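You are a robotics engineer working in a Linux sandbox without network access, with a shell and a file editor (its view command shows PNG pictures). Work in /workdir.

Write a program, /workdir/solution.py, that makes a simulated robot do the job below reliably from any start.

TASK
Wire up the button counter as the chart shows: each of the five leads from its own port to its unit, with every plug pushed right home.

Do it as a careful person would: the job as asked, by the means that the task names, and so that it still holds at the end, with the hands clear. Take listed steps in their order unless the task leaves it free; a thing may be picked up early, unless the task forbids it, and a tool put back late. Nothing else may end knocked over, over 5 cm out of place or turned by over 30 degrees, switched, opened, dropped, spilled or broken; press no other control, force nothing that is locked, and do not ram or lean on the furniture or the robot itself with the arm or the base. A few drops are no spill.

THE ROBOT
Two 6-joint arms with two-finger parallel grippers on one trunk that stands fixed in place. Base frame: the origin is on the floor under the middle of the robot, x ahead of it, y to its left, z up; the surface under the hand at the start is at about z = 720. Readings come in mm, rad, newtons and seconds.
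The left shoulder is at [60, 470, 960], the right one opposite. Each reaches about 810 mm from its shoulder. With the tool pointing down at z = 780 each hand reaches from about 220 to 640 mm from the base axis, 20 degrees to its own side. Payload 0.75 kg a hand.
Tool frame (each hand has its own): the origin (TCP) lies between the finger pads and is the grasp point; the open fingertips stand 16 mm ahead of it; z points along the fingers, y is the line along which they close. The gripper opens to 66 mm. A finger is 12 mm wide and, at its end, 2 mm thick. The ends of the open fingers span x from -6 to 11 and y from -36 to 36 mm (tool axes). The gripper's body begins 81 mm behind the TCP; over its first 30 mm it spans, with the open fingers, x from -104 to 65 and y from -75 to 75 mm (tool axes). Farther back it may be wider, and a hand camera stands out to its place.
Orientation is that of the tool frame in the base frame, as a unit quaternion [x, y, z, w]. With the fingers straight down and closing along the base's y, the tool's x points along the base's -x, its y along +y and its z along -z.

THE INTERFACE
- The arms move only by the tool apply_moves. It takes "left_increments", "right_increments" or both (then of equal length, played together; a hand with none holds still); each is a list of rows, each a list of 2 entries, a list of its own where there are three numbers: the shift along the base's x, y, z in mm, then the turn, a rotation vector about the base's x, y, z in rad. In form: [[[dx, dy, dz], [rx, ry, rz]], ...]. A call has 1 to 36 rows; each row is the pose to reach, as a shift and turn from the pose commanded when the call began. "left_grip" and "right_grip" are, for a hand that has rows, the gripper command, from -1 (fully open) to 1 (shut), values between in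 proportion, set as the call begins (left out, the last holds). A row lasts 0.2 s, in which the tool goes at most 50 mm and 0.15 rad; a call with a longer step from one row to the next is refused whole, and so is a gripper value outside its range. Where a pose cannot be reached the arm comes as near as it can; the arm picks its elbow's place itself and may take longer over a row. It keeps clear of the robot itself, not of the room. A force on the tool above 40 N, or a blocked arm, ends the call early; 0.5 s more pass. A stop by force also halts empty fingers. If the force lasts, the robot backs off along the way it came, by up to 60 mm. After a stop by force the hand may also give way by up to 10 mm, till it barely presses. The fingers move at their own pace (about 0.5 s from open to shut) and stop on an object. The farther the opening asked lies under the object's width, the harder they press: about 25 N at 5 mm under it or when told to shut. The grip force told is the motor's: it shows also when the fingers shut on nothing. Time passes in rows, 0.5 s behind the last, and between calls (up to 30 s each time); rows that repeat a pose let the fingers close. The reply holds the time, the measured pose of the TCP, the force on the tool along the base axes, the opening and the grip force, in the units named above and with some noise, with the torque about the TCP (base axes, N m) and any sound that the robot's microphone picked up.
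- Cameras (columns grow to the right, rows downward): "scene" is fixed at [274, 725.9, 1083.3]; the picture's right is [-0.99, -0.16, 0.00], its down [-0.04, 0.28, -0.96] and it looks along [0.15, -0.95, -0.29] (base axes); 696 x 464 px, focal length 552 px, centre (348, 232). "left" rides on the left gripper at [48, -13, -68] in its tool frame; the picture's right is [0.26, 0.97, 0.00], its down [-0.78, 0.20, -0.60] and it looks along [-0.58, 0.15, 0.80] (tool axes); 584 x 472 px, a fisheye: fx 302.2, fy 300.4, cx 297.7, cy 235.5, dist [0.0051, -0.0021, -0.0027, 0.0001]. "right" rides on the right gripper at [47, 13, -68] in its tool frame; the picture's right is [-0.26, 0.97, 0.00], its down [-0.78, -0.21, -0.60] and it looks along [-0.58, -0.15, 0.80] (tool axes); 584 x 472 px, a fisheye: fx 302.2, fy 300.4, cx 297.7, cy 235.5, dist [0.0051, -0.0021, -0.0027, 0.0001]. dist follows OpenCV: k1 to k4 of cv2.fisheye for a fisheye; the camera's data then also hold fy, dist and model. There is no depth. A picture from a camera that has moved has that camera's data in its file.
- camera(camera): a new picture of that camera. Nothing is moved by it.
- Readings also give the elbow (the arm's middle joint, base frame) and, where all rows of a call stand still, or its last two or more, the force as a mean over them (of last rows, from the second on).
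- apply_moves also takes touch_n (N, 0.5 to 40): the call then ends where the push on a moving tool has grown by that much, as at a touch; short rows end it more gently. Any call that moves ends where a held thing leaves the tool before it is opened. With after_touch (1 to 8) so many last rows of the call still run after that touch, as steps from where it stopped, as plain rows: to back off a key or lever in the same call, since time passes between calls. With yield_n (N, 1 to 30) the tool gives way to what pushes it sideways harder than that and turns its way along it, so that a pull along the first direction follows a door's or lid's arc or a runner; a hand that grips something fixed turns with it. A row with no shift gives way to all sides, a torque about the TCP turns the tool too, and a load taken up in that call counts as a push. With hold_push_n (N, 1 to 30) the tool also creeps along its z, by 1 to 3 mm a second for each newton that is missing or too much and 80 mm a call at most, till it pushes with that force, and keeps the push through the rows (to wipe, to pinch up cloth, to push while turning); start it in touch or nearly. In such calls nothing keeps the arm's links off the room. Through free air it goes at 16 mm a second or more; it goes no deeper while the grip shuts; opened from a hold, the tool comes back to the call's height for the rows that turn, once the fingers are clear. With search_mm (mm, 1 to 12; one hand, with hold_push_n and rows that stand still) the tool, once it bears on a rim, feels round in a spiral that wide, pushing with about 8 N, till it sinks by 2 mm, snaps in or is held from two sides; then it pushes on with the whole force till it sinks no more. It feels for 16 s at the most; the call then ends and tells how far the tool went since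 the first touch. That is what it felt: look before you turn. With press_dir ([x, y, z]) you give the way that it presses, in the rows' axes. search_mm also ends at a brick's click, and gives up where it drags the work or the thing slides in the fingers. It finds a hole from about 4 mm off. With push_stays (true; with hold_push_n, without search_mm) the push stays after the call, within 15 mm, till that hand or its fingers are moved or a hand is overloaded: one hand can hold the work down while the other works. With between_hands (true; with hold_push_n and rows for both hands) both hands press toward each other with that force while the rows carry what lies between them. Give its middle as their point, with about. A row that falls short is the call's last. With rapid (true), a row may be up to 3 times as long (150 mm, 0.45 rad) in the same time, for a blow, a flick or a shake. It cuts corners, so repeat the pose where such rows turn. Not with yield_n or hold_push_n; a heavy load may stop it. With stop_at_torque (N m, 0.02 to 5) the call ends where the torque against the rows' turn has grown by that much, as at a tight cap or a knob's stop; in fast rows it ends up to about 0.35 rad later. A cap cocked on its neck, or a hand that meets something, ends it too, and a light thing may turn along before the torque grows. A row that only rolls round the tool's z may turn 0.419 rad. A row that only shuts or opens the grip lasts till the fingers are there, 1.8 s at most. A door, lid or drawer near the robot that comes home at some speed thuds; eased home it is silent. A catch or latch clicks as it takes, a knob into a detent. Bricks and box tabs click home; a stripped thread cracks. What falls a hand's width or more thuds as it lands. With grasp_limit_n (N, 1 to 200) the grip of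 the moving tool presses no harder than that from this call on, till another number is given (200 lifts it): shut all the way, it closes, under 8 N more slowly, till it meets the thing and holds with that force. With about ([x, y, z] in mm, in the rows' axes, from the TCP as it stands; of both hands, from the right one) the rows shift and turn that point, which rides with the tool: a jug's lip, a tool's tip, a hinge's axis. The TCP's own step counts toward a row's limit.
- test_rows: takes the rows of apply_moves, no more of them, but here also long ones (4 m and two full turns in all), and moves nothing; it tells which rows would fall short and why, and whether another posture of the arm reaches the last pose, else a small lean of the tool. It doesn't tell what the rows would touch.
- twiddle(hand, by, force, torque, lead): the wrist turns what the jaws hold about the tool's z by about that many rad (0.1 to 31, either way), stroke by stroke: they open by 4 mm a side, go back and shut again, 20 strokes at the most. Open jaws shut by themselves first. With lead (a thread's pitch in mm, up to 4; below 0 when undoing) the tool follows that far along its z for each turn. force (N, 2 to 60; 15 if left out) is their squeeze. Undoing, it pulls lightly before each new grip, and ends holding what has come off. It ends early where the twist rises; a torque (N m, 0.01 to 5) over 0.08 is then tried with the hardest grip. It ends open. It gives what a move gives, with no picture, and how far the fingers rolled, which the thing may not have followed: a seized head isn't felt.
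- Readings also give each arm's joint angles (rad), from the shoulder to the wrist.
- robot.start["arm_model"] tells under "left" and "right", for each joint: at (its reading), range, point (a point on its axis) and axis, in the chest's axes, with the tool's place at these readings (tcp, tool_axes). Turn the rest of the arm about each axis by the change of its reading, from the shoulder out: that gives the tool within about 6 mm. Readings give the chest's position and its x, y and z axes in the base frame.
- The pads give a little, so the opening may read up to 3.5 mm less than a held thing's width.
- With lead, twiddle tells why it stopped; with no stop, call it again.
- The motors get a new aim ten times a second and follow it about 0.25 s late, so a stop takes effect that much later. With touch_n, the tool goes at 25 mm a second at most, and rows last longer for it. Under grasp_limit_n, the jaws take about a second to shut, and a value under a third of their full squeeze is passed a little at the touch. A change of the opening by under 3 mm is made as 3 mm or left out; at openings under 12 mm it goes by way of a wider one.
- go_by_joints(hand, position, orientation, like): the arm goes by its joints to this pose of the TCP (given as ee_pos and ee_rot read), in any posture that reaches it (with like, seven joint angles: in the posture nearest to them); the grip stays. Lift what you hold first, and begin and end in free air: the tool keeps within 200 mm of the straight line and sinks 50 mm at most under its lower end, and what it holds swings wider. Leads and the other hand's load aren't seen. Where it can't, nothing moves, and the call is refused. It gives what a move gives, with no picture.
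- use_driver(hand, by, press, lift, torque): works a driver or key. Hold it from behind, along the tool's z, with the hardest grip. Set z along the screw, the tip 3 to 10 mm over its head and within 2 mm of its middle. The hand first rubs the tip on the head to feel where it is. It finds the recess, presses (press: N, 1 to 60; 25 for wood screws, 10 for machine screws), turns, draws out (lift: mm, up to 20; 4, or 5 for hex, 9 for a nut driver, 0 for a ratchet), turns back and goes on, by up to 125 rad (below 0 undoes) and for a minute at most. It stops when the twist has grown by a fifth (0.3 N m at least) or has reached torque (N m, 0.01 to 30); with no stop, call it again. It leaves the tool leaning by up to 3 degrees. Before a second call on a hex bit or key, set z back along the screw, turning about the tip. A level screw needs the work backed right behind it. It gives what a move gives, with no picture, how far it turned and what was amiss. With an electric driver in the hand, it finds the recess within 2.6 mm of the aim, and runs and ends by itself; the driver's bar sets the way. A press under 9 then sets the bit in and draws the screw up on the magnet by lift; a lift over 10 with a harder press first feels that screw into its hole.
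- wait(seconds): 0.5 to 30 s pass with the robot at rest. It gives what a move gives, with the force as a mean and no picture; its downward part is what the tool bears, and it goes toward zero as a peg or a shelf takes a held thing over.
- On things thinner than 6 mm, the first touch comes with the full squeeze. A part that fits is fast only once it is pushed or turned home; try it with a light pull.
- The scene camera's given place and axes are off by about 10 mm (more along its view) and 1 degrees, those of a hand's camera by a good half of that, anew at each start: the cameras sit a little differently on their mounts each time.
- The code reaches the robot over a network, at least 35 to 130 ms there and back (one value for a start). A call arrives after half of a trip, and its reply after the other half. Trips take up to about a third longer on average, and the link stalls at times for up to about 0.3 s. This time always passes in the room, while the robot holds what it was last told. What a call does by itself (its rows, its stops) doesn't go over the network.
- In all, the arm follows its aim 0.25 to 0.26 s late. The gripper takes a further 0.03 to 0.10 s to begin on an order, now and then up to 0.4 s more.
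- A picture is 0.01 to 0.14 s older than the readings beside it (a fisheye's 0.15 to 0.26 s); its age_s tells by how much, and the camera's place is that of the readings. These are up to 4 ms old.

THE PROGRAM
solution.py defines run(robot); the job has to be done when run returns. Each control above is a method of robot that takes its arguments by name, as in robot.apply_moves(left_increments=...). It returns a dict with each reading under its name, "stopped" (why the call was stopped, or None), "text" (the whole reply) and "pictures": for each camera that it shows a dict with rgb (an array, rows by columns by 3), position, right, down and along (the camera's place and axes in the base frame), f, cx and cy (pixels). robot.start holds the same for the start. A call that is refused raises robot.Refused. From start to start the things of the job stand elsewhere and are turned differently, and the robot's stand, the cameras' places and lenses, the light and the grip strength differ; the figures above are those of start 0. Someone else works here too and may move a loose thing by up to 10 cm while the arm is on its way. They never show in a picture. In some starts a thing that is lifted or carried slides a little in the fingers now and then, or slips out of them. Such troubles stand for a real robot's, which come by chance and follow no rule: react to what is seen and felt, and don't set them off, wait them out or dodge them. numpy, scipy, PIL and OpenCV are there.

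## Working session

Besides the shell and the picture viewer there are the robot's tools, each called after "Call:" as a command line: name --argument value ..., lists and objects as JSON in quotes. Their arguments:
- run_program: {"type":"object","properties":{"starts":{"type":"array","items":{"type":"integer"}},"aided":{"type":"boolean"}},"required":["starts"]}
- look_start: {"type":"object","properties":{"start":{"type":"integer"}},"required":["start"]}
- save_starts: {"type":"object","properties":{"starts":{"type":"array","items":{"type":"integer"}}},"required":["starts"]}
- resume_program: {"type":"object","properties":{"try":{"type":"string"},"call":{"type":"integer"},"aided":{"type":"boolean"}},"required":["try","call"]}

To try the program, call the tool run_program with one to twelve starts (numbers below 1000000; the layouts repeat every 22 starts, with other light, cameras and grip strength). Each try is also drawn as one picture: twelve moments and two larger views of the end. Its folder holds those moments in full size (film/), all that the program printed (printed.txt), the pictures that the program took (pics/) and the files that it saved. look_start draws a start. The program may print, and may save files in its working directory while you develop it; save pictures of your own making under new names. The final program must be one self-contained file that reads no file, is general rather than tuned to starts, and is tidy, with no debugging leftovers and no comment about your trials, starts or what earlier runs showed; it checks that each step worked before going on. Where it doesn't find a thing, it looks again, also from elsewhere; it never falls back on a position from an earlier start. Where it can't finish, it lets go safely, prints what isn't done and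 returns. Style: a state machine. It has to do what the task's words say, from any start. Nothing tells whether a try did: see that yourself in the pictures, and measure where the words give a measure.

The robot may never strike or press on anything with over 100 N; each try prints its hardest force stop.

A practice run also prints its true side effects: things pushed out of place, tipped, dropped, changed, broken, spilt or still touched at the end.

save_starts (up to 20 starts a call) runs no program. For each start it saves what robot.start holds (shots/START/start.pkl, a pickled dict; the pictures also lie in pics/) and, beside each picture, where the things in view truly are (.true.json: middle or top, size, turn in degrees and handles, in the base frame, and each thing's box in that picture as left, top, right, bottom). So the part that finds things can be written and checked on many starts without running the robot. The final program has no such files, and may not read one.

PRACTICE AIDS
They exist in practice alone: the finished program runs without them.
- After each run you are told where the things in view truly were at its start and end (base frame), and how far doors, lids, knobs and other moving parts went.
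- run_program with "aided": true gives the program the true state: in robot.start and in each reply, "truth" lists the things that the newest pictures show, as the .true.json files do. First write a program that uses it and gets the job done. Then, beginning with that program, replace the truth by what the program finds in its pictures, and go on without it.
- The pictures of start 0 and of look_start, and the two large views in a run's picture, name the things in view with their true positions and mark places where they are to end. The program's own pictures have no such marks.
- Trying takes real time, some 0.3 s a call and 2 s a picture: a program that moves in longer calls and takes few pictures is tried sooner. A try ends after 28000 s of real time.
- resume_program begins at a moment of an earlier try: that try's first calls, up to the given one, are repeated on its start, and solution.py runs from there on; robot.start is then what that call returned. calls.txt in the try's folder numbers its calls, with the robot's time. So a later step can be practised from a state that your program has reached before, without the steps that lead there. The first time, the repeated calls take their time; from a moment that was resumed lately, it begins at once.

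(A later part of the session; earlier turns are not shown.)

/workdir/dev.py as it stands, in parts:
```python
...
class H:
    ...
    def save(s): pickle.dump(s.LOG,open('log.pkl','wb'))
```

Call:
run_program --starts '[451,452,453,454,455,456,457,458,459,460,461]'

```text
start 451: the program ran to its end; ended at 773 s after 490 calls; force stops 0; side effects: none; picture: runs/072_start451/film.png
truly, at the start (base frame, mm): blue lead middle [459.0, 96.0, 722.0]; blue plug middle [488.0, 280.0, 726.0], turned -9.0 degrees; blue plug middle [430.0, -88.0, 726.0], turned 171.0 degrees; red lead middle [380.0, -22.0, 723.0]; red plug middle [421.0, 248.0, 726.0], turned -6.0 degrees; red plug middle [344.0, -291.0, 726.0], turned -177.0 degrees; black lead middle [313.0, -73.0, 722.0]; black plug middle [297.0, 230.0, 726.0], turned 3.0 degrees; black plug middle [329.0, -377.0, 726.0], turned -177.0 degrees; green lead middle [388.0, -121.0, 722.0]; green plug middle [369.0, 121.0, 726.0], turned 1.0 degrees; green plug middle [409.0, -362.0, 726.0], turned -178.0 degrees; yellow lead middle [490.0, -196.0, 722.0]; yellow plug middle [504.0, -21.0, 726.0], turned -5.0 degrees; yellow plug middle [475.0, -372.0, 726.0], turned 175.0 degrees; new sieve middle [387.0, 390.0, 733.0], turned -90.0 degrees
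truly, at the end (base frame, mm): blue lead middle [434.0, 40.0, 745.0]; blue plug middle [533.0, 95.0, 766.0], turned -90.0 degrees; blue plug middle [533.0, -20.0, 766.0], turned -90.0 degrees; red lead middle [448.0, 49.0, 741.0]; red plug middle [541.0, 245.0, 766.0], turned 166.0 degrees; red plug middle [541.0, -60.0, 766.0], turned -90.0 degrees; black lead middle [407.0, -276.0, 738.0]; black plug middle [531.0, -100.0, 766.0], turned -90.0 degrees; black plug middle [530.0, -475.0, 767.0], turned -90.0 degrees; green lead middle [415.0, -240.0, 741.0]; green plug middle [530.0, -140.0, 766.0], turned -91.0 degrees; green plug middle [530.0, -368.0, 766.0], turned -90.0 degrees; yellow lead middle [437.0, -222.0, 748.0]; yellow plug middle [533.0, -180.0, 766.0], turned -90.0 degrees; yellow plug middle [533.0, -268.0, 766.0], turned -90.0 degrees; new sieve middle [387.0, 390.0, 733.0], turned -90.0 degrees
All five leads are plugged in.

start 452: the program ran to its end; ended at 1010 s after 661 calls; force stops 2, the hardest at 40 N; side effects: none; picture: runs/072_start452/film.png
truly, at the start (base frame, mm): blue lead middle [460.0, 49.0, 722.0]; blue plug middle [460.0, 235.0, 726.0], turned 0.0 degrees; blue plug middle [459.0, -137.0, 726.0], turned 179.0 degrees; red lead middle [369.0, -75.0, 723.0]; red plug middle [332.0, 188.0, 726.0], turned -11.0 degrees; red plug middle [404.0, -340.0, 726.0], turned 175.0 degrees; black lead middle [357.0, -106.0, 722.0]; black plug middle [384.0, 197.0, 726.0], turned -5.0 degrees; black plug middle [329.0, -408.0, 726.0], turned 175.0 degrees; green lead middle [465.0, -198.0, 722.0]; green plug middle [512.0, 41.0, 726.0], turned -11.0 degrees; green plug middle [418.0, -437.0, 726.0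], turned 169.0 degrees; yellow lead middle [503.0, -217.0, 722.0]; yellow plug middle [504.0, -41.0, 726.0], turned -2.0 degrees; yellow plug middle [503.0, -393.0, 726.0], turned -180.0 degrees; new sieve middle [387.0, 390.0, 733.0], turned -90.0 degrees
truly, at the end (base frame, mm): blue lead middle [434.0, 40.0, 747.0]; blue plug middle [533.0, 95.0, 766.0], turned -90.0 degrees; blue plug middle [533.0, -20.0, 766.0], turned -90.0 degrees; red lead middle [433.0, 61.0, 738.0]; red plug middle [541.0, 245.0, 766.0], turned -90.0 degrees; red plug middle [541.0, -60.0, 766.0], turned -89.0 degrees; black lead middle [450.0, -242.0, 749.0]; black plug middle [531.0, -100.0, 766.0], turned -90.0 degrees; black plug middle [531.0, -475.0, 766.0], turned 89.0 degrees; green lead middle [442.0, -252.0, 738.0]; green plug middle [530.0, -140.0, 766.0], turned -90.0 degrees; green plug middle [530.0, -368.0, 766.0], turned -90.0 degrees; yellow lead middle [438.0, -216.0, 745.0]; yellow plug middle [533.0, -180.0, 766.0], turned -90.0 degrees; yellow plug middle [533.0, -268.0, 766.0], turned -90.0 degrees; new sieve middle [387.0, 390.0, 733.0], turned -90.0 degrees
All five leads are plugged in.

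start 453: the program ran to its end; ended at 904 s after 590 calls; force stops 0; side effects: none; picture: runs/072_start453/film.png
truly, at the start (base frame, mm): blue lead middle [451.0, 66.0, 722.0]; blue plug middle [455.0, 252.0, 726.0], turned -1.0 degrees; blue plug middle [447.0, -120.0, 726.0], turned 179.0 degrees; red lead middle [310.0, -39.0, 722.0]; red plug middle [281.0, 234.0, 726.0], turned 6.0 degrees; red plug middle [339.0, -311.0, 726.0], turned -174.0 degrees; black lead middle [386.0, -273.0, 722.0]; black plug middle [404.0, 29.0, 726.0], turned -6.0 degrees; black plug middle [368.0, -577.0, 726.0], turned 177.0 degrees; green lead middle [441.0, -301.0, 722.0]; green plug middle [411.0, -59.0, 726.0], turned 5.0 degrees; green plug middle [475.0, -542.0, 726.0], turned -172.0 degrees; yellow lead middle [488.0, -182.0, 722.0]; yellow plug middle [475.0, -6.0, 726.0], turned 4.0 degrees; yellow plug middle [501.0, -357.0, 726.0], turned -176.0 degrees; new sieve middle [387.0, 390.0, 733.0], turned -90.0 degrees
truly, at the end (base frame, mm): blue lead middle [437.0, 39.0, 746.0]; blue plug middle [533.0, 95.0, 766.0], turned -146.0 degrees; blue plug middle [533.0, -20.0, 766.0], turned -90.0 degrees; red lead middle [413.0, 96.0, 743.0]; red plug middle [541.0, 245.0, 766.0], turned -90.0 degrees; red plug middle [541.0, -60.0, 766.0], turned -90.0 degrees; black lead middle [404.0, -286.0, 737.0]; black plug middle [531.0, -100.0, 766.0], turned -90.0 degrees; black plug middle [531.0, -475.0, 766.0], turned -90.0 degrees; green lead middle [414.0, -258.0, 741.0]; green plug middle [530.0, -140.0, 766.0], turned -90.0 degrees; green plug middle [530.0, -368.0, 766.0], turned -90.0 degrees; yellow lead middle [439.0, -217.0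, 745.0]; yellow plug middle [533.0, -180.0, 766.0], turned -90.0 degrees; yellow plug middle [533.0, -268.0, 766.0], turned -90.0 degrees; new sieve middle [387.0, 390.0, 733.0], turned -90.0 degrees
All five leads are plugged in.

start 454: the program ran to its end; ended at 819 s after 496 calls; force stops 0; side effects: none; picture: runs/072_start454/film.png
truly, at the start (base frame, mm): blue lead middle [403.0, 15.0, 722.0]; blue plug middle [374.0, 197.0, 726.0], turned 15.0 degrees; blue plug middle [385.0, -168.0, 726.0], turned 166.0 degrees; red lead middle [338.0, -37.0, 722.0]; red plug middle [324.0, 237.0, 726.0], turned 4.0 degrees; red plug middle [372.0, -308.0, 726.0], turned -164.0 degrees; black lead middle [359.0, -186.0, 722.0]; black plug middle [361.0, 116.0, 726.0], turned -2.0 degrees; black plug middle [366.0, -488.0, 726.0], turned -173.0 degrees; green lead middle [301.0, -198.0, 722.0]; green plug middle [243.0, 31.0, 726.0], turned 32.0 degrees; green plug middle [291.0, -438.0, 726.0], turned 175.0 degrees; yellow lead middle [431.0, -231.0, 722.0]; yellow plug middle [464.0, -58.0, 726.0], turned -11.0 degrees; yellow plug middle [397.0, -403.0, 726.0], turned 169.0 degrees; new sieve middle [337.0, 390.0, 733.0], turned -90.0 degrees
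truly, at the end (base frame, mm): blue lead middle [415.0, -12.0, 751.0]; blue plug middle [483.0, 95.0, 766.0], turned -90.0 degrees; blue plug middle [483.0, -21.0, 766.0], turned -88.0 degrees; red lead middle [403.0, 55.0, 745.0]; red plug middle [491.0, 245.0, 766.0], turned -90.0 degrees; red plug middle [491.0, -60.0, 766.0], turned -90.0 degrees; black lead middle [421.0, -224.0, 758.0]; black plug middle [481.0, -100.0, 766.0], turned -90.0 degrees; black plug middle [481.0, -474.0, 766.0], turned -92.0 degrees; green lead middle [399.0, -201.0, 752.0]; green plug middle [480.0, -140.0, 766.0], turned -90.0 degrees; green plug middle [480.0, -368.0, 766.0], turned -91.0 degrees; yellow lead middle [389.0, -224.0, 743.0]; yellow plug middle [483.0, -180.0, 766.0], turned -90.0 degrees; yellow plug middle [483.0, -268.0, 766.0], turned -90.0 degrees; new sieve middle [337.0, 390.0, 733.0], turned -90.0 degrees
All five leads are plugged in.

start 455: the program ran to its end; ended at 810 s after 512 calls; force stops 0; side effects: none; picture: runs/072_start455/film.png
truly, at the start (base frame, mm): blue lead middle [441.0, -26.0, 724.0]; blue plug middle [439.0, 160.0, 726.0], turned -1.0 degrees; blue plug middle [447.0, -212.0, 727.0], turned -177.0 degrees; red lead middle [452.0, -42.0, 722.0]; red plug middle [472.0, 231.0, 726.0], turned -4.0 degrees; red plug middle [409.0, -311.0, 726.0], turned 164.0 degrees; black lead middle [357.0, -205.0, 722.0]; black plug middle [383.0, 98.0, 726.0], turned -5.0 degrees; black plug middle [332.0, -508.0, 726.0], turned 175.0 degrees; green lead middle [433.0, -294.0, 722.0]; green plug middle [415.0, -52.0, 726.0], turned 3.0 degrees; green plug middle [456.0, -536.0, 726.0], turned -175.0 degrees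; yellow lead middle [487.0, -237.0, 722.0]; yellow plug middle [484.0, -61.0, 726.0], turned 1.0 degrees; yellow plug middle [490.0, -413.0, 726.0], turned -179.0 degrees
truly, at the end (base frame, mm): blue lead middle [452.0, -43.0, 743.0]; blue plug middle [533.0, 45.0, 766.0], turned -90.0 degrees; blue plug middle [533.0, -70.0, 766.0], turned -89.0 degrees; red lead middle [424.0, 22.0, 737.0]; red plug middle [541.0, 195.0, 766.0], turned -90.0 degrees; red plug middle [541.0, -110.0, 766.0], turned -90.0 degrees; black lead middle [434.0, -299.0, 734.0]; black plug middle [531.0, -150.0, 765.0], turned -90.0 degrees; black plug middle [531.0, -525.0, 765.0], turned -90.0 degrees; green lead middle [463.0, -240.0, 756.0]; green plug middle [530.0, -190.0, 766.0], turned -91.0 degrees; green plug middle [530.0, -418.0, 766.0], turned -91.0 degrees; yellow lead middle [440.0, -260.0, 745.0]; yellow plug middle [533.0, -230.0, 766.0], turned -90.0 degrees; yellow plug middle [533.0, -318.0, 766.0], turned -90.0 degrees; new sieve middle [387.0, 340.0, 733.0], turned -90.0 degrees
All five leads are plugged in.

start 456: the program ran to its end; ended at 2036 s after 1321 calls; force stops 0; side effects: none; picture: runs/072_start456/film.png
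truly, at the start (base frame, mm): blue lead middle [459.0, 15.0, 722.0]; blue plug middle [461.0, 201.0, 726.0], turned -1.0 degrees; blue plug middle [456.0, -171.0, 726.0], turned 179.0 degrees; red lead middle [370.0, -29.0, 724.0]; red plug middle [326.0, 241.0, 726.0], turned 12.0 degrees; red plug middle [427.0, -296.0, 727.0], turned -162.0 degrees; black lead middle [307.0, -169.0, 722.0]; black plug middle [298.0, 135.0, 726.0], turned 2.0 degrees; black plug middle [315.0, -473.0, 726.0], turned -178.0 degrees; green lead middle [463.0, -233.0, 722.0]; green plug middle [504.0, 7.0, 726.0], turned -10.0 degrees; green plug middle [416.0, -472.0, 726.0], turned 170.0 degrees; yellow lead middle [422.0, -220.0, 722.0]; yellow plug middle [421.0, -45.0, 726.0], turned 10.0 degrees; yellow plug middle [418.0, -395.0, 726.0], turned -175.0 degrees
truly, at the end (base frame, mm): blue lead middle [435.0, 45.0, 747.0]; blue plug middle [533.0, 95.0, 766.0], turned -90.0 degrees; blue plug middle [533.0, -20.0, 766.0], turned -90.0 degrees; red lead middle [458.0, 42.0, 748.0]; red plug middle [541.0, 245.0, 766.0], turned -90.0 degrees; red plug middle [541.0, -60.0, 766.0], turned -90.0 degrees; black lead middle [464.0, -242.0, 751.0]; black plug middle [531.0, -100.0, 766.0], turned -90.0 degrees; black plug middle [531.0, -475.0, 766.0], turned -91.0 degrees; green lead middle [486.0, -267.0, 742.0]; green plug middle [530.0, -140.0, 766.0], turned -90.0 degrees; green plug middle [530.0, -368.0, 767.0], turned -91.0 degrees; yellow lead middle [448.0, -203.0, 743.0]; yellow plug middle [533.0, -180.0, 766.0], turned -90.0 degrees; yellow plug middle [533.0, -268.0, 766.0], turned 113.0 degrees; new sieve middle [387.0, 390.0, 733.0], turned -90.0 degrees
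All five leads are plugged in.

start 457: the program ran to its end; ended at 1119 s after 727 calls; force stops 0; side effects: none; picture: runs/072_start457/film.png
truly, at the start (base frame, mm): blue lead middle [380.0, 24.0, 722.0]; blue plug middle [380.0, 210.0, 726.0], turned 0.0 degrees; blue plug middle [380.0, -162.0, 726.0], turned 180.0 degrees; red lead middle [305.0, -79.0, 722.0]; red plug middle [319.0, 195.0, 726.0], turned -3.0 degrees; red plug middle [292.0, -353.0, 726.0], turned 177.0 degrees; black lead middle [239.0, -76.0, 722.0]; black plug middle [223.0, 227.0, 726.0], turned 3.0 degrees; black plug middle [255.0, -379.0, 726.0], turned -177.0 degrees; green lead middle [369.0, -238.0, 722.0]; green plug middle [366.0, 6.0, 726.0], turned 1.0 degrees; green plug middle [372.0, -481.0, 726.0], turned -179.0 degrees; yellow lead middle [443.0, -84.0, 722.0]; yellow plug middle [462.0, 91.0, 726.0], turned -6.0 degrees; yellow plug middle [423.0, -259.0, 726.0], turned 174.0 degrees
truly, at the end (base frame, mm): blue lead middle [394.0, 115.0, 748.0]; blue plug middle [483.0, 145.0, 766.0], turned -90.0 degrees; blue plug middle [483.0, 30.0, 766.0], turned -56.0 degrees; red lead middle [385.0, 103.0, 746.0]; red plug middle [491.0, 295.0, 766.0], turned -90.0 degrees; red plug middle [491.0, -10.0, 766.0], turned -90.0 degrees; black lead middle [355.0, -231.0, 738.0]; black plug middle [481.0, -50.0, 766.0], turned -90.0 degrees; black plug middle [481.0, -425.0, 766.0], turned -90.0 degrees; green lead middle [363.0, -205.0, 743.0]; green plug middle [480.0, -90.0, 766.0], turned -90.0 degrees; green plug middle [480.0, -318.0, 766.0], turned -90.0 degrees; yellow lead middle [391.0, -157.0, 748.0]; yellow plug middle [483.0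, -130.0, 766.0], turned -90.0 degrees; yellow plug middle [483.0, -218.0, 766.0], turned -88.0 degrees; new sieve middle [337.0, 440.0, 733.0], turned -90.0 degrees
All five leads are plugged in.

start 458: the program ran to its end; ended at 1143 s after 724 calls; force stops 1, the hardest at 43 N; side effects: none; picture: runs/072_start458/film.png
truly, at the start (base frame, mm): blue lead middle [506.0, 5.0, 722.0]; blue plug middle [507.0, 191.0, 726.0], turned 0.0 degrees; blue plug middle [509.0, -181.0, 726.0], turned -180.0 degrees; red lead middle [330.0, -12.0, 722.0]; red plug middle [302.0, 261.0, 726.0], turned 6.0 degrees; red plug middle [356.0, -285.0, 726.0], turned -176.0 degrees; black lead middle [365.0, -214.0, 722.0]; black plug middle [362.0, 90.0, 726.0], turned 0.0 degrees; black plug middle [367.0, -518.0, 726.0], turned -180.0 degrees; green lead middle [467.0, -154.0, 722.0]; green plug middle [467.0, 87.0, 726.0], turned 9.0 degrees; green plug middle [433.0, -394.0, 726.0], turned 174.0 degrees; yellow lead middle [447.0, -113.0, 724.0]; yellow plug middle [408.0, 59.0, 726.0], turned 13.0 degrees; yellow plug middle [494.0, -282.0, 726.0], turned -162.0 degrees; new sieve middle [387.0, 390.0, 733.0], turned -90.0 degrees
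truly, at the end (base frame, mm): blue lead middle [449.0, 12.0, 757.0]; blue plug middle [533.0, 95.0, 766.0], turned 105.0 degrees; blue plug middle [533.0, -20.0, 766.0], turned -90.0 degrees; red lead middle [439.0, 58.0, 738.0]; red plug middle [541.0, 245.0, 766.0], turned -90.0 degrees; red plug middle [541.0, -60.0, 766.0], turned -90.0 degrees; black lead middle [404.0, -286.0, 735.0]; black plug middle [531.0, -100.0, 765.0], turned -90.0 degrees; black plug middle [531.0, -475.0, 766.0], turned -90.0 degrees; green lead middle [443.0, -212.0, 740.0]; green plug middle [530.0, -140.0, 767.0], turned -90.0 degrees; green plug middle [530.0, -368.0, 766.0], turned -90.0 degrees; yellow lead middle [438.0, -222.0, 747.0]; yellow plug middle [533.0, -180.0, 766.0], turned -90.0 degrees; yellow plug middle [533.0, -268.0, 766.0], turned -90.0 degrees; new sieve middle [387.0, 390.0, 733.0], turned -90.0 degrees
All five leads are plugged in.

start 459: the program ran to its end; ended at 778 s after 478 calls; force stops 0; side effects: none; picture: runs/072_start459/film.png
truly, at the start (base frame, mm): blue lead middle [424.0, 39.0, 724.0]; blue plug middle [459.0, 222.0, 726.0], turned -9.0 degrees; blue plug middle [379.0, -141.0, 726.0], turned 164.0 degrees; red lead middle [328.0, -90.0, 723.0]; red plug middle [348.0, 181.0, 726.0], turned -5.0 degrees; red plug middle [272.0, -356.0, 726.0], turned 169.0 degrees; black lead middle [317.0, -179.0, 722.0]; black plug middle [274.0, 121.0, 726.0], turned 8.0 degrees; black plug middle [358.0, -479.0, 726.0], turned -172.0 degrees; green lead middle [413.0, -164.0, 723.0]; green plug middle [449.0, 76.0, 726.0], turned -7.0 degrees; green plug middle [372.0, -404.0, 726.0], turned 171.0 degrees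; yellow lead middle [426.0, -158.0, 722.0]; yellow plug middle [409.0, 17.0, 726.0], turned 7.0 degrees; yellow plug middle [427.0, -334.0, 726.0], turned 178.0 degrees; new sieve middle [337.0, 390.0, 733.0], turned -90.0 degrees
truly, at the end (base frame, mm): blue lead middle [401.0, 6.0, 742.0]; blue plug middle [483.0, 95.0, 766.0], turned -90.0 degrees; blue plug middle [483.0, -21.0, 766.0], turned -89.0 degrees; red lead middle [408.0, 42.0, 746.0]; red plug middle [491.0, 245.0, 766.0], turned -90.0 degrees; red plug middle [491.0, -60.0, 766.0], turned -90.0 degrees; black lead middle [384.0, -244.0, 736.0]; black plug middle [481.0, -100.0, 766.0], turned -90.0 degrees; black plug middle [481.0, -475.0, 766.0], turned -90.0 degrees; green lead middle [421.0, -187.0, 749.0]; green plug middle [480.0, -140.0, 766.0], turned -91.0 degrees; green plug middle [480.0, -367.0, 766.0], turned -92.0 degrees; yellow lead middle [419.0, -179.0, 743.0]; yellow plug middle [483.0, -180.0, 766.0], turned -90.0 degrees; yellow plug middle [483.0, -268.0, 766.0], turned -91.0 degrees; new sieve middle [337.0, 390.0, 733.0], turned -90.0 degrees
All five leads are plugged in.

start 460: the program ran to its end; ended at 1696 s after 1038 calls; force stops 0; side effects: none; picture: runs/072_start460/film.png
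truly, at the start (base frame, mm): blue lead middle [472.0, 73.0, 722.0]; blue plug middle [489.0, 258.0, 726.0], turned -4.0 degrees; blue plug middle [433.0, -108.0, 726.0], turned 159.0 degrees; red lead middle [414.0, -1.0, 722.0]; red plug middle [398.0, 273.0, 726.0], turned 4.0 degrees; red plug middle [405.0, -274.0, 726.0], turned 172.0 degrees; black lead middle [322.0, -154.0, 722.0]; black plug middle [305.0, 149.0, 726.0], turned 3.0 degrees; black plug middle [340.0, -457.0, 726.0], turned -177.0 degrees; green lead middle [469.0, -131.0, 722.0]; green plug middle [510.0, 109.0, 726.0], turned -10.0 degrees; green plug middle [422.0, -370.0, 726.0], turned 168.0 degrees; yellow lead middle [469.0, -118.0, 724.0]; yellow plug middle [454.0, 58.0, 726.0], turned 1.0 degrees; yellow plug middle [470.0, -294.0, 726.0], turned -177.0 degrees; new sieve middle [387.0, 440.0, 733.0], turned -90.0 degrees
truly, at the end (base frame, mm): blue lead middle [475.0, 34.0, 755.0]; blue plug middle [533.0, 145.0, 766.0], turned -89.0 degrees; blue plug middle [533.0, 30.0, 766.0], turned -89.0 degrees; red lead middle [474.0, 84.0, 752.0]; red plug middle [541.0, 295.0, 766.0], turned -90.0 degrees; red plug middle [541.0, -10.0, 766.0], turned -89.0 degrees; black lead middle [447.0, -206.0, 736.0]; black plug middle [531.0, -50.0, 766.0], turned -90.0 degrees; black plug middle [531.0, -425.0, 766.0], turned -90.0 degrees; green lead middle [468.0, -144.0, 755.0]; green plug middle [530.0, -317.0, 766.0], turned 87.0 degrees; green plug middle [530.0, -90.0, 766.0], turned -90.0 degrees; yellow lead middle [472.0, -127.0, 745.0]; yellow plug middle [533.0, -130.0, 766.0], turned -90.0 degrees; yellow plug middle [533.0, -218.0, 766.0], turned -90.0 degrees; new sieve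 middle [387.0, 440.0, 733.0], turned -90.0 degrees
All five leads are plugged in.

start 461: the program ran to its end; ended at 1009 s after 640 calls; force stops 0; side effects: none; picture: runs/072_start461/film.png
truly, at the start (base frame, mm): blue lead middle [455.0, 75.0, 722.0]; blue plug middle [462.0, 261.0, 726.0], turned -2.0 degrees; blue plug middle [448.0, -110.0, 726.0], turned 178.0 degrees; red lead middle [309.0, -25.0, 722.0]; red plug middle [291.0, 248.0, 726.0], turned 4.0 degrees; red plug middle [328.0, -299.0, 726.0], turned -176.0 degrees; black lead middle [363.0, -194.0, 723.0]; black plug middle [406.0, 103.0, 726.0], turned 1.0 degrees; black plug middle [322.0, -494.0, 726.0], turned 173.0 degrees; green lead middle [403.0, -62.0, 723.0]; green plug middle [379.0, 179.0, 726.0], turned 8.0 degrees; green plug middle [401.0, -304.0, 726.0], turned 172.0 degrees; yellow lead middle [444.0, -213.0, 725.0]; yellow plug middle [467.0, -39.0, 726.0], turned -7.0 degrees; yellow plug middle [426.0, -389.0, 726.0], turned 175.0 degrees; new sieve middle [387.0, 390.0, 733.0], turned -90.0 degrees
truly, at the end (base frame, mm): blue lead middle [434.0, 36.0, 746.0]; blue plug middle [533.0, 95.0, 766.0], turned -90.0 degrees; blue plug middle [533.0, -20.0, 766.0], turned -90.0 degrees; red lead middle [425.0, 69.0, 741.0]; red plug middle [541.0, 245.0, 766.0], turned -90.0 degrees; red plug middle [541.0, -60.0, 766.0], turned -90.0 degrees; black lead middle [402.0, -282.0, 737.0]; black plug middle [531.0, -100.0, 766.0], turned -90.0 degrees; black plug middle [531.0, -475.0, 766.0], turned -90.0 degrees; green lead middle [481.0, -191.0, 754.0]; green plug middle [530.0, -141.0, 766.0], turned -88.0 degrees; green plug middle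 [530.0, -368.0, 767.0], turned -91.0 degrees; yellow lead middle [439.0, -221.0, 750.0]; yellow plug middle [533.0, -180.0, 766.0], turned -90.0 degrees; yellow plug middle [533.0, -268.0, 766.0], turned -90.0 degrees; new sieve middle [387.0, 390.0, 733.0], turned -90.0 degrees
All five leads are plugged in.
```

```bash
cd /workdir; cmp solution.py cores/core_071.py && cmp solution.py runs/072_start461/solution.py && cmp solution.py runs/071_start440/solution.py && echo "solution.py is the tested file"
for d in runs/071_* runs/072_*; do echo "$d: $(wc -l < $d/calls.txt) calls | $(cat $d/printed.txt | tr '\n' ' ')"; done
grep -hv 'apply_moves$\|camera$' runs/07[12]_*/calls.txt | head -20
ls runs/072_start456/pics | wc -l; ls runs/072_start456/pics | tail -4; grep -n "open(\|import \|truth\|TODO\|debug" solution.py
```

```text
solution.py is the tested file
runs/071_start440: 482 calls | All five leads are plugged in. 
runs/071_start441: 475 calls | All five leads are plugged in. 
runs/071_start442: 675 calls | All five leads are plugged in. 
runs/071_start443: 469 calls | All five leads are plugged in. 
runs/071_start444: 626 calls | All five leads are plugged in. 
runs/071_start445: 413 calls | All five leads are plugged in. 
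runs/071_start446: 731 calls | All five leads are plugged in. 
runs/071_start447: 653 calls | All five leads are plugged in. 
runs/071_start448: 619 calls | All five leads are plugged in. 
runs/071_start449: 488 calls | All five leads are plugged in. 
runs/071_start450: 957 calls | All five leads are plugged in. 
runs/072_start451: 490 calls | All five leads are plugged in. 
runs/072_start452: 661 calls | All five leads are plugged in. 
runs/072_start453: 590 calls | All five leads are plugged in. 
runs/072_start454: 496 calls | All five leads are plugged in. 
runs/072_start455: 512 calls | All five leads are plugged in. 
runs/072_start456: 1321 calls | All five leads are plugged in. 
runs/072_start457: 727 calls | All five leads are plugged in. 
runs/072_start458: 724 calls | All five leads are plugged in. 
runs/072_start459: 478 calls | All five leads are plugged in. 
runs/072_start460: 1038 calls | All five leads are plugged in. 
runs/072_start461: 640 calls | All five leads are plugged in. 
562
986_right.json
986_right.png
994_right.json
994_right.png
10:from itertools import groupby, product
11:from typing import NamedTuple
13:import cv2
14:import numpy as np
15:from scipy.spatial.transform import Rotation
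```

View /workdir/runs/072_start456/film.png

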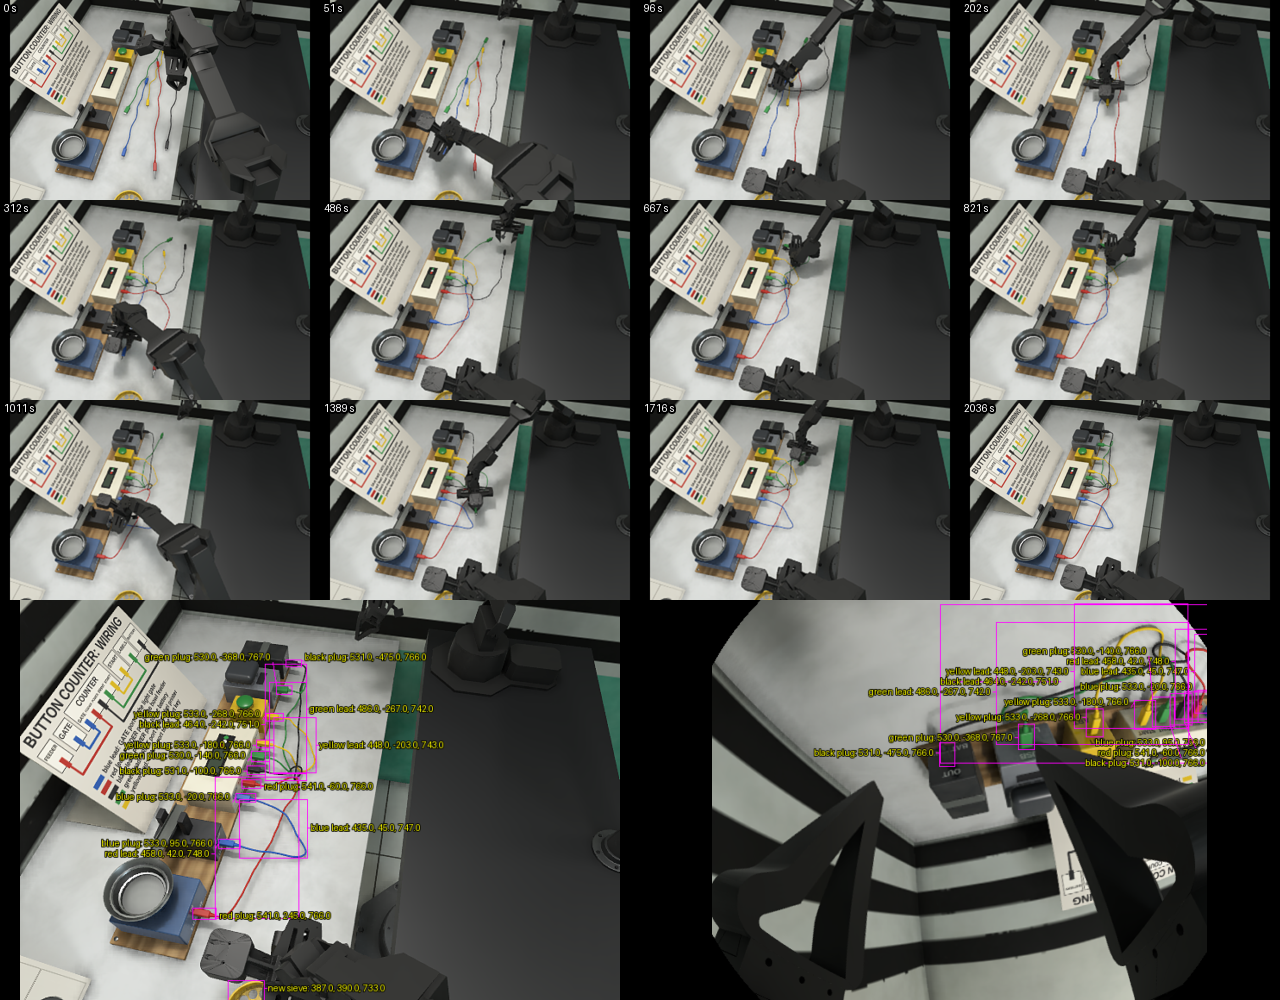

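```bash
cd /workdir; python - <<'E'
import glob,os,re
from PIL import Image, ImageDraw
rows=[]
for run,lo,hi in (('072_start456',520,1250),('072_start460',480,980),('071_start450',520,900)):
    fs=sorted((int(os.path.basename(f).split('_')[0]),f) for f in glob.glob(f'runs/{run}/pics/*_right.png'))
    import numpy as np
    sel=[]
    for n,f in fs:
        if lo<=n<=hi:
            a=np.asarray(Image.open(f).convert('RGB')).astype(float)[150:330,200:400]
            g=((a[...,1]>1.25*a[...,0])&(a[...,1]>1.2*a[...,2])&(a[...,1]>40)).sum()
            if g>900: sel.append((n,f))
    sel=[sel[int(i)] for i in np.linspace(0,len(sel)-1,min(12,len(sel)))]
    rows.append((run,sel))
W=210
im=Image.new('RGB',(6*W,6*W))
for r,(run,sel) in enumerate(rows):
    for k,(n,f) in enumerate(sel):
        t=Image.open(f).convert('RGB').crop((170,90,430,350)).resize((W,W)); ImageDraw.Draw(t).text((3,3),f'{run[-3:]}:{n}',fill=(255,0,255))
        im.paste(t,((k%6)*W,(2*r+k//6)*W))
im.save('tmp/slow.png')
E
```

```text
(no output)
```

View /workdir/tmp/slow.png

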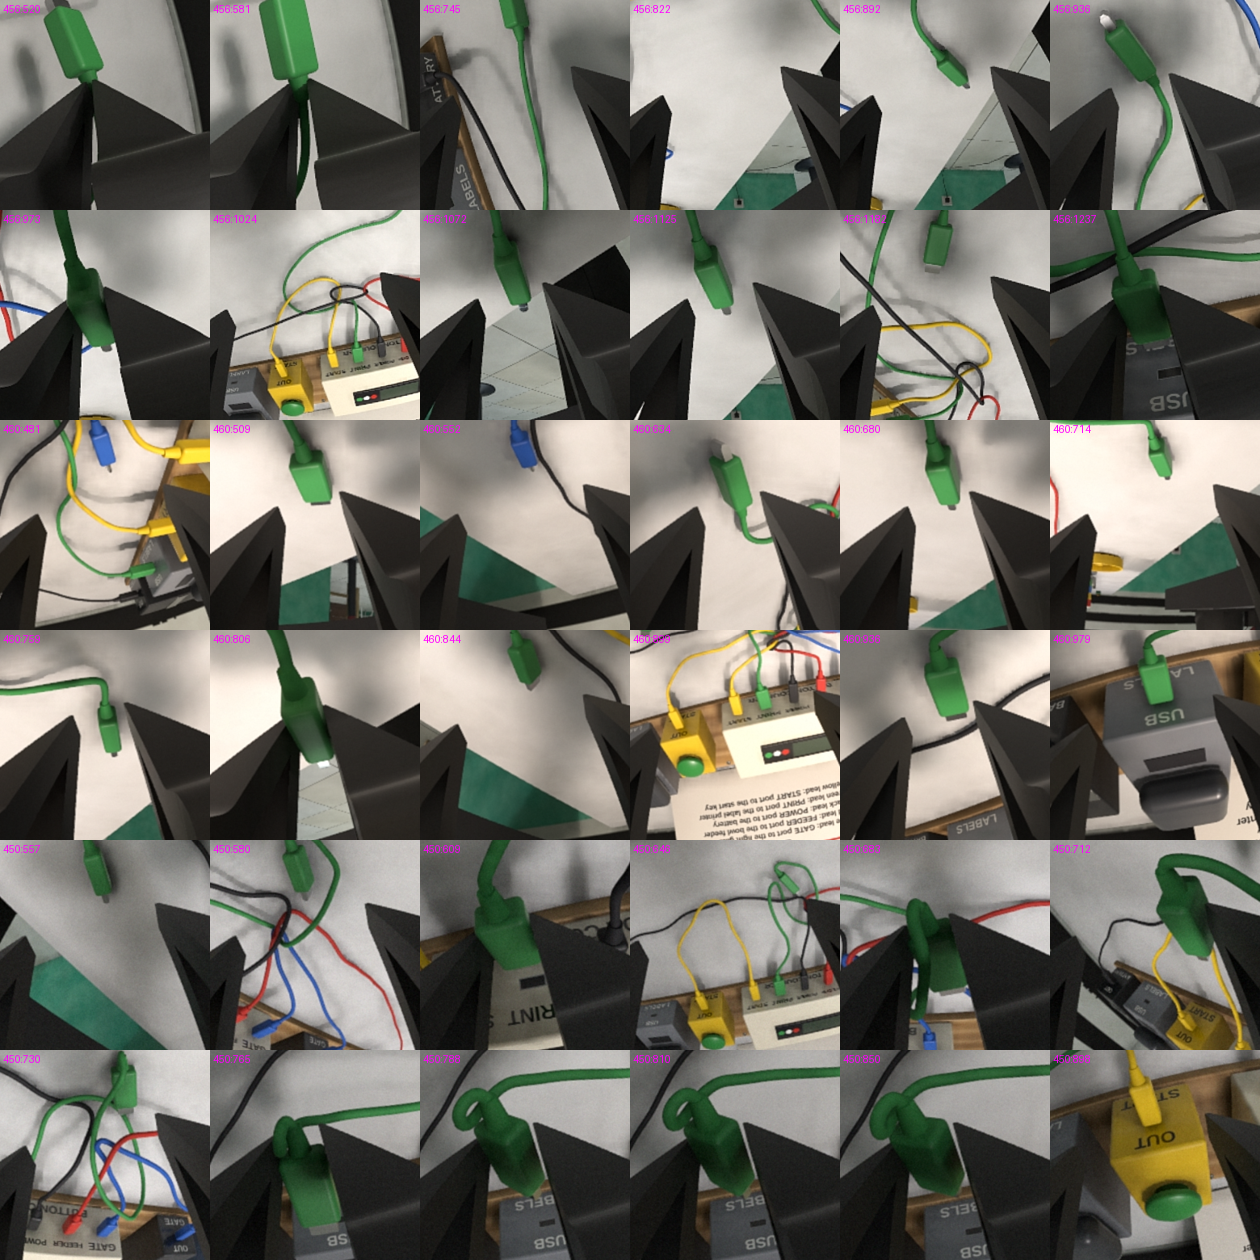

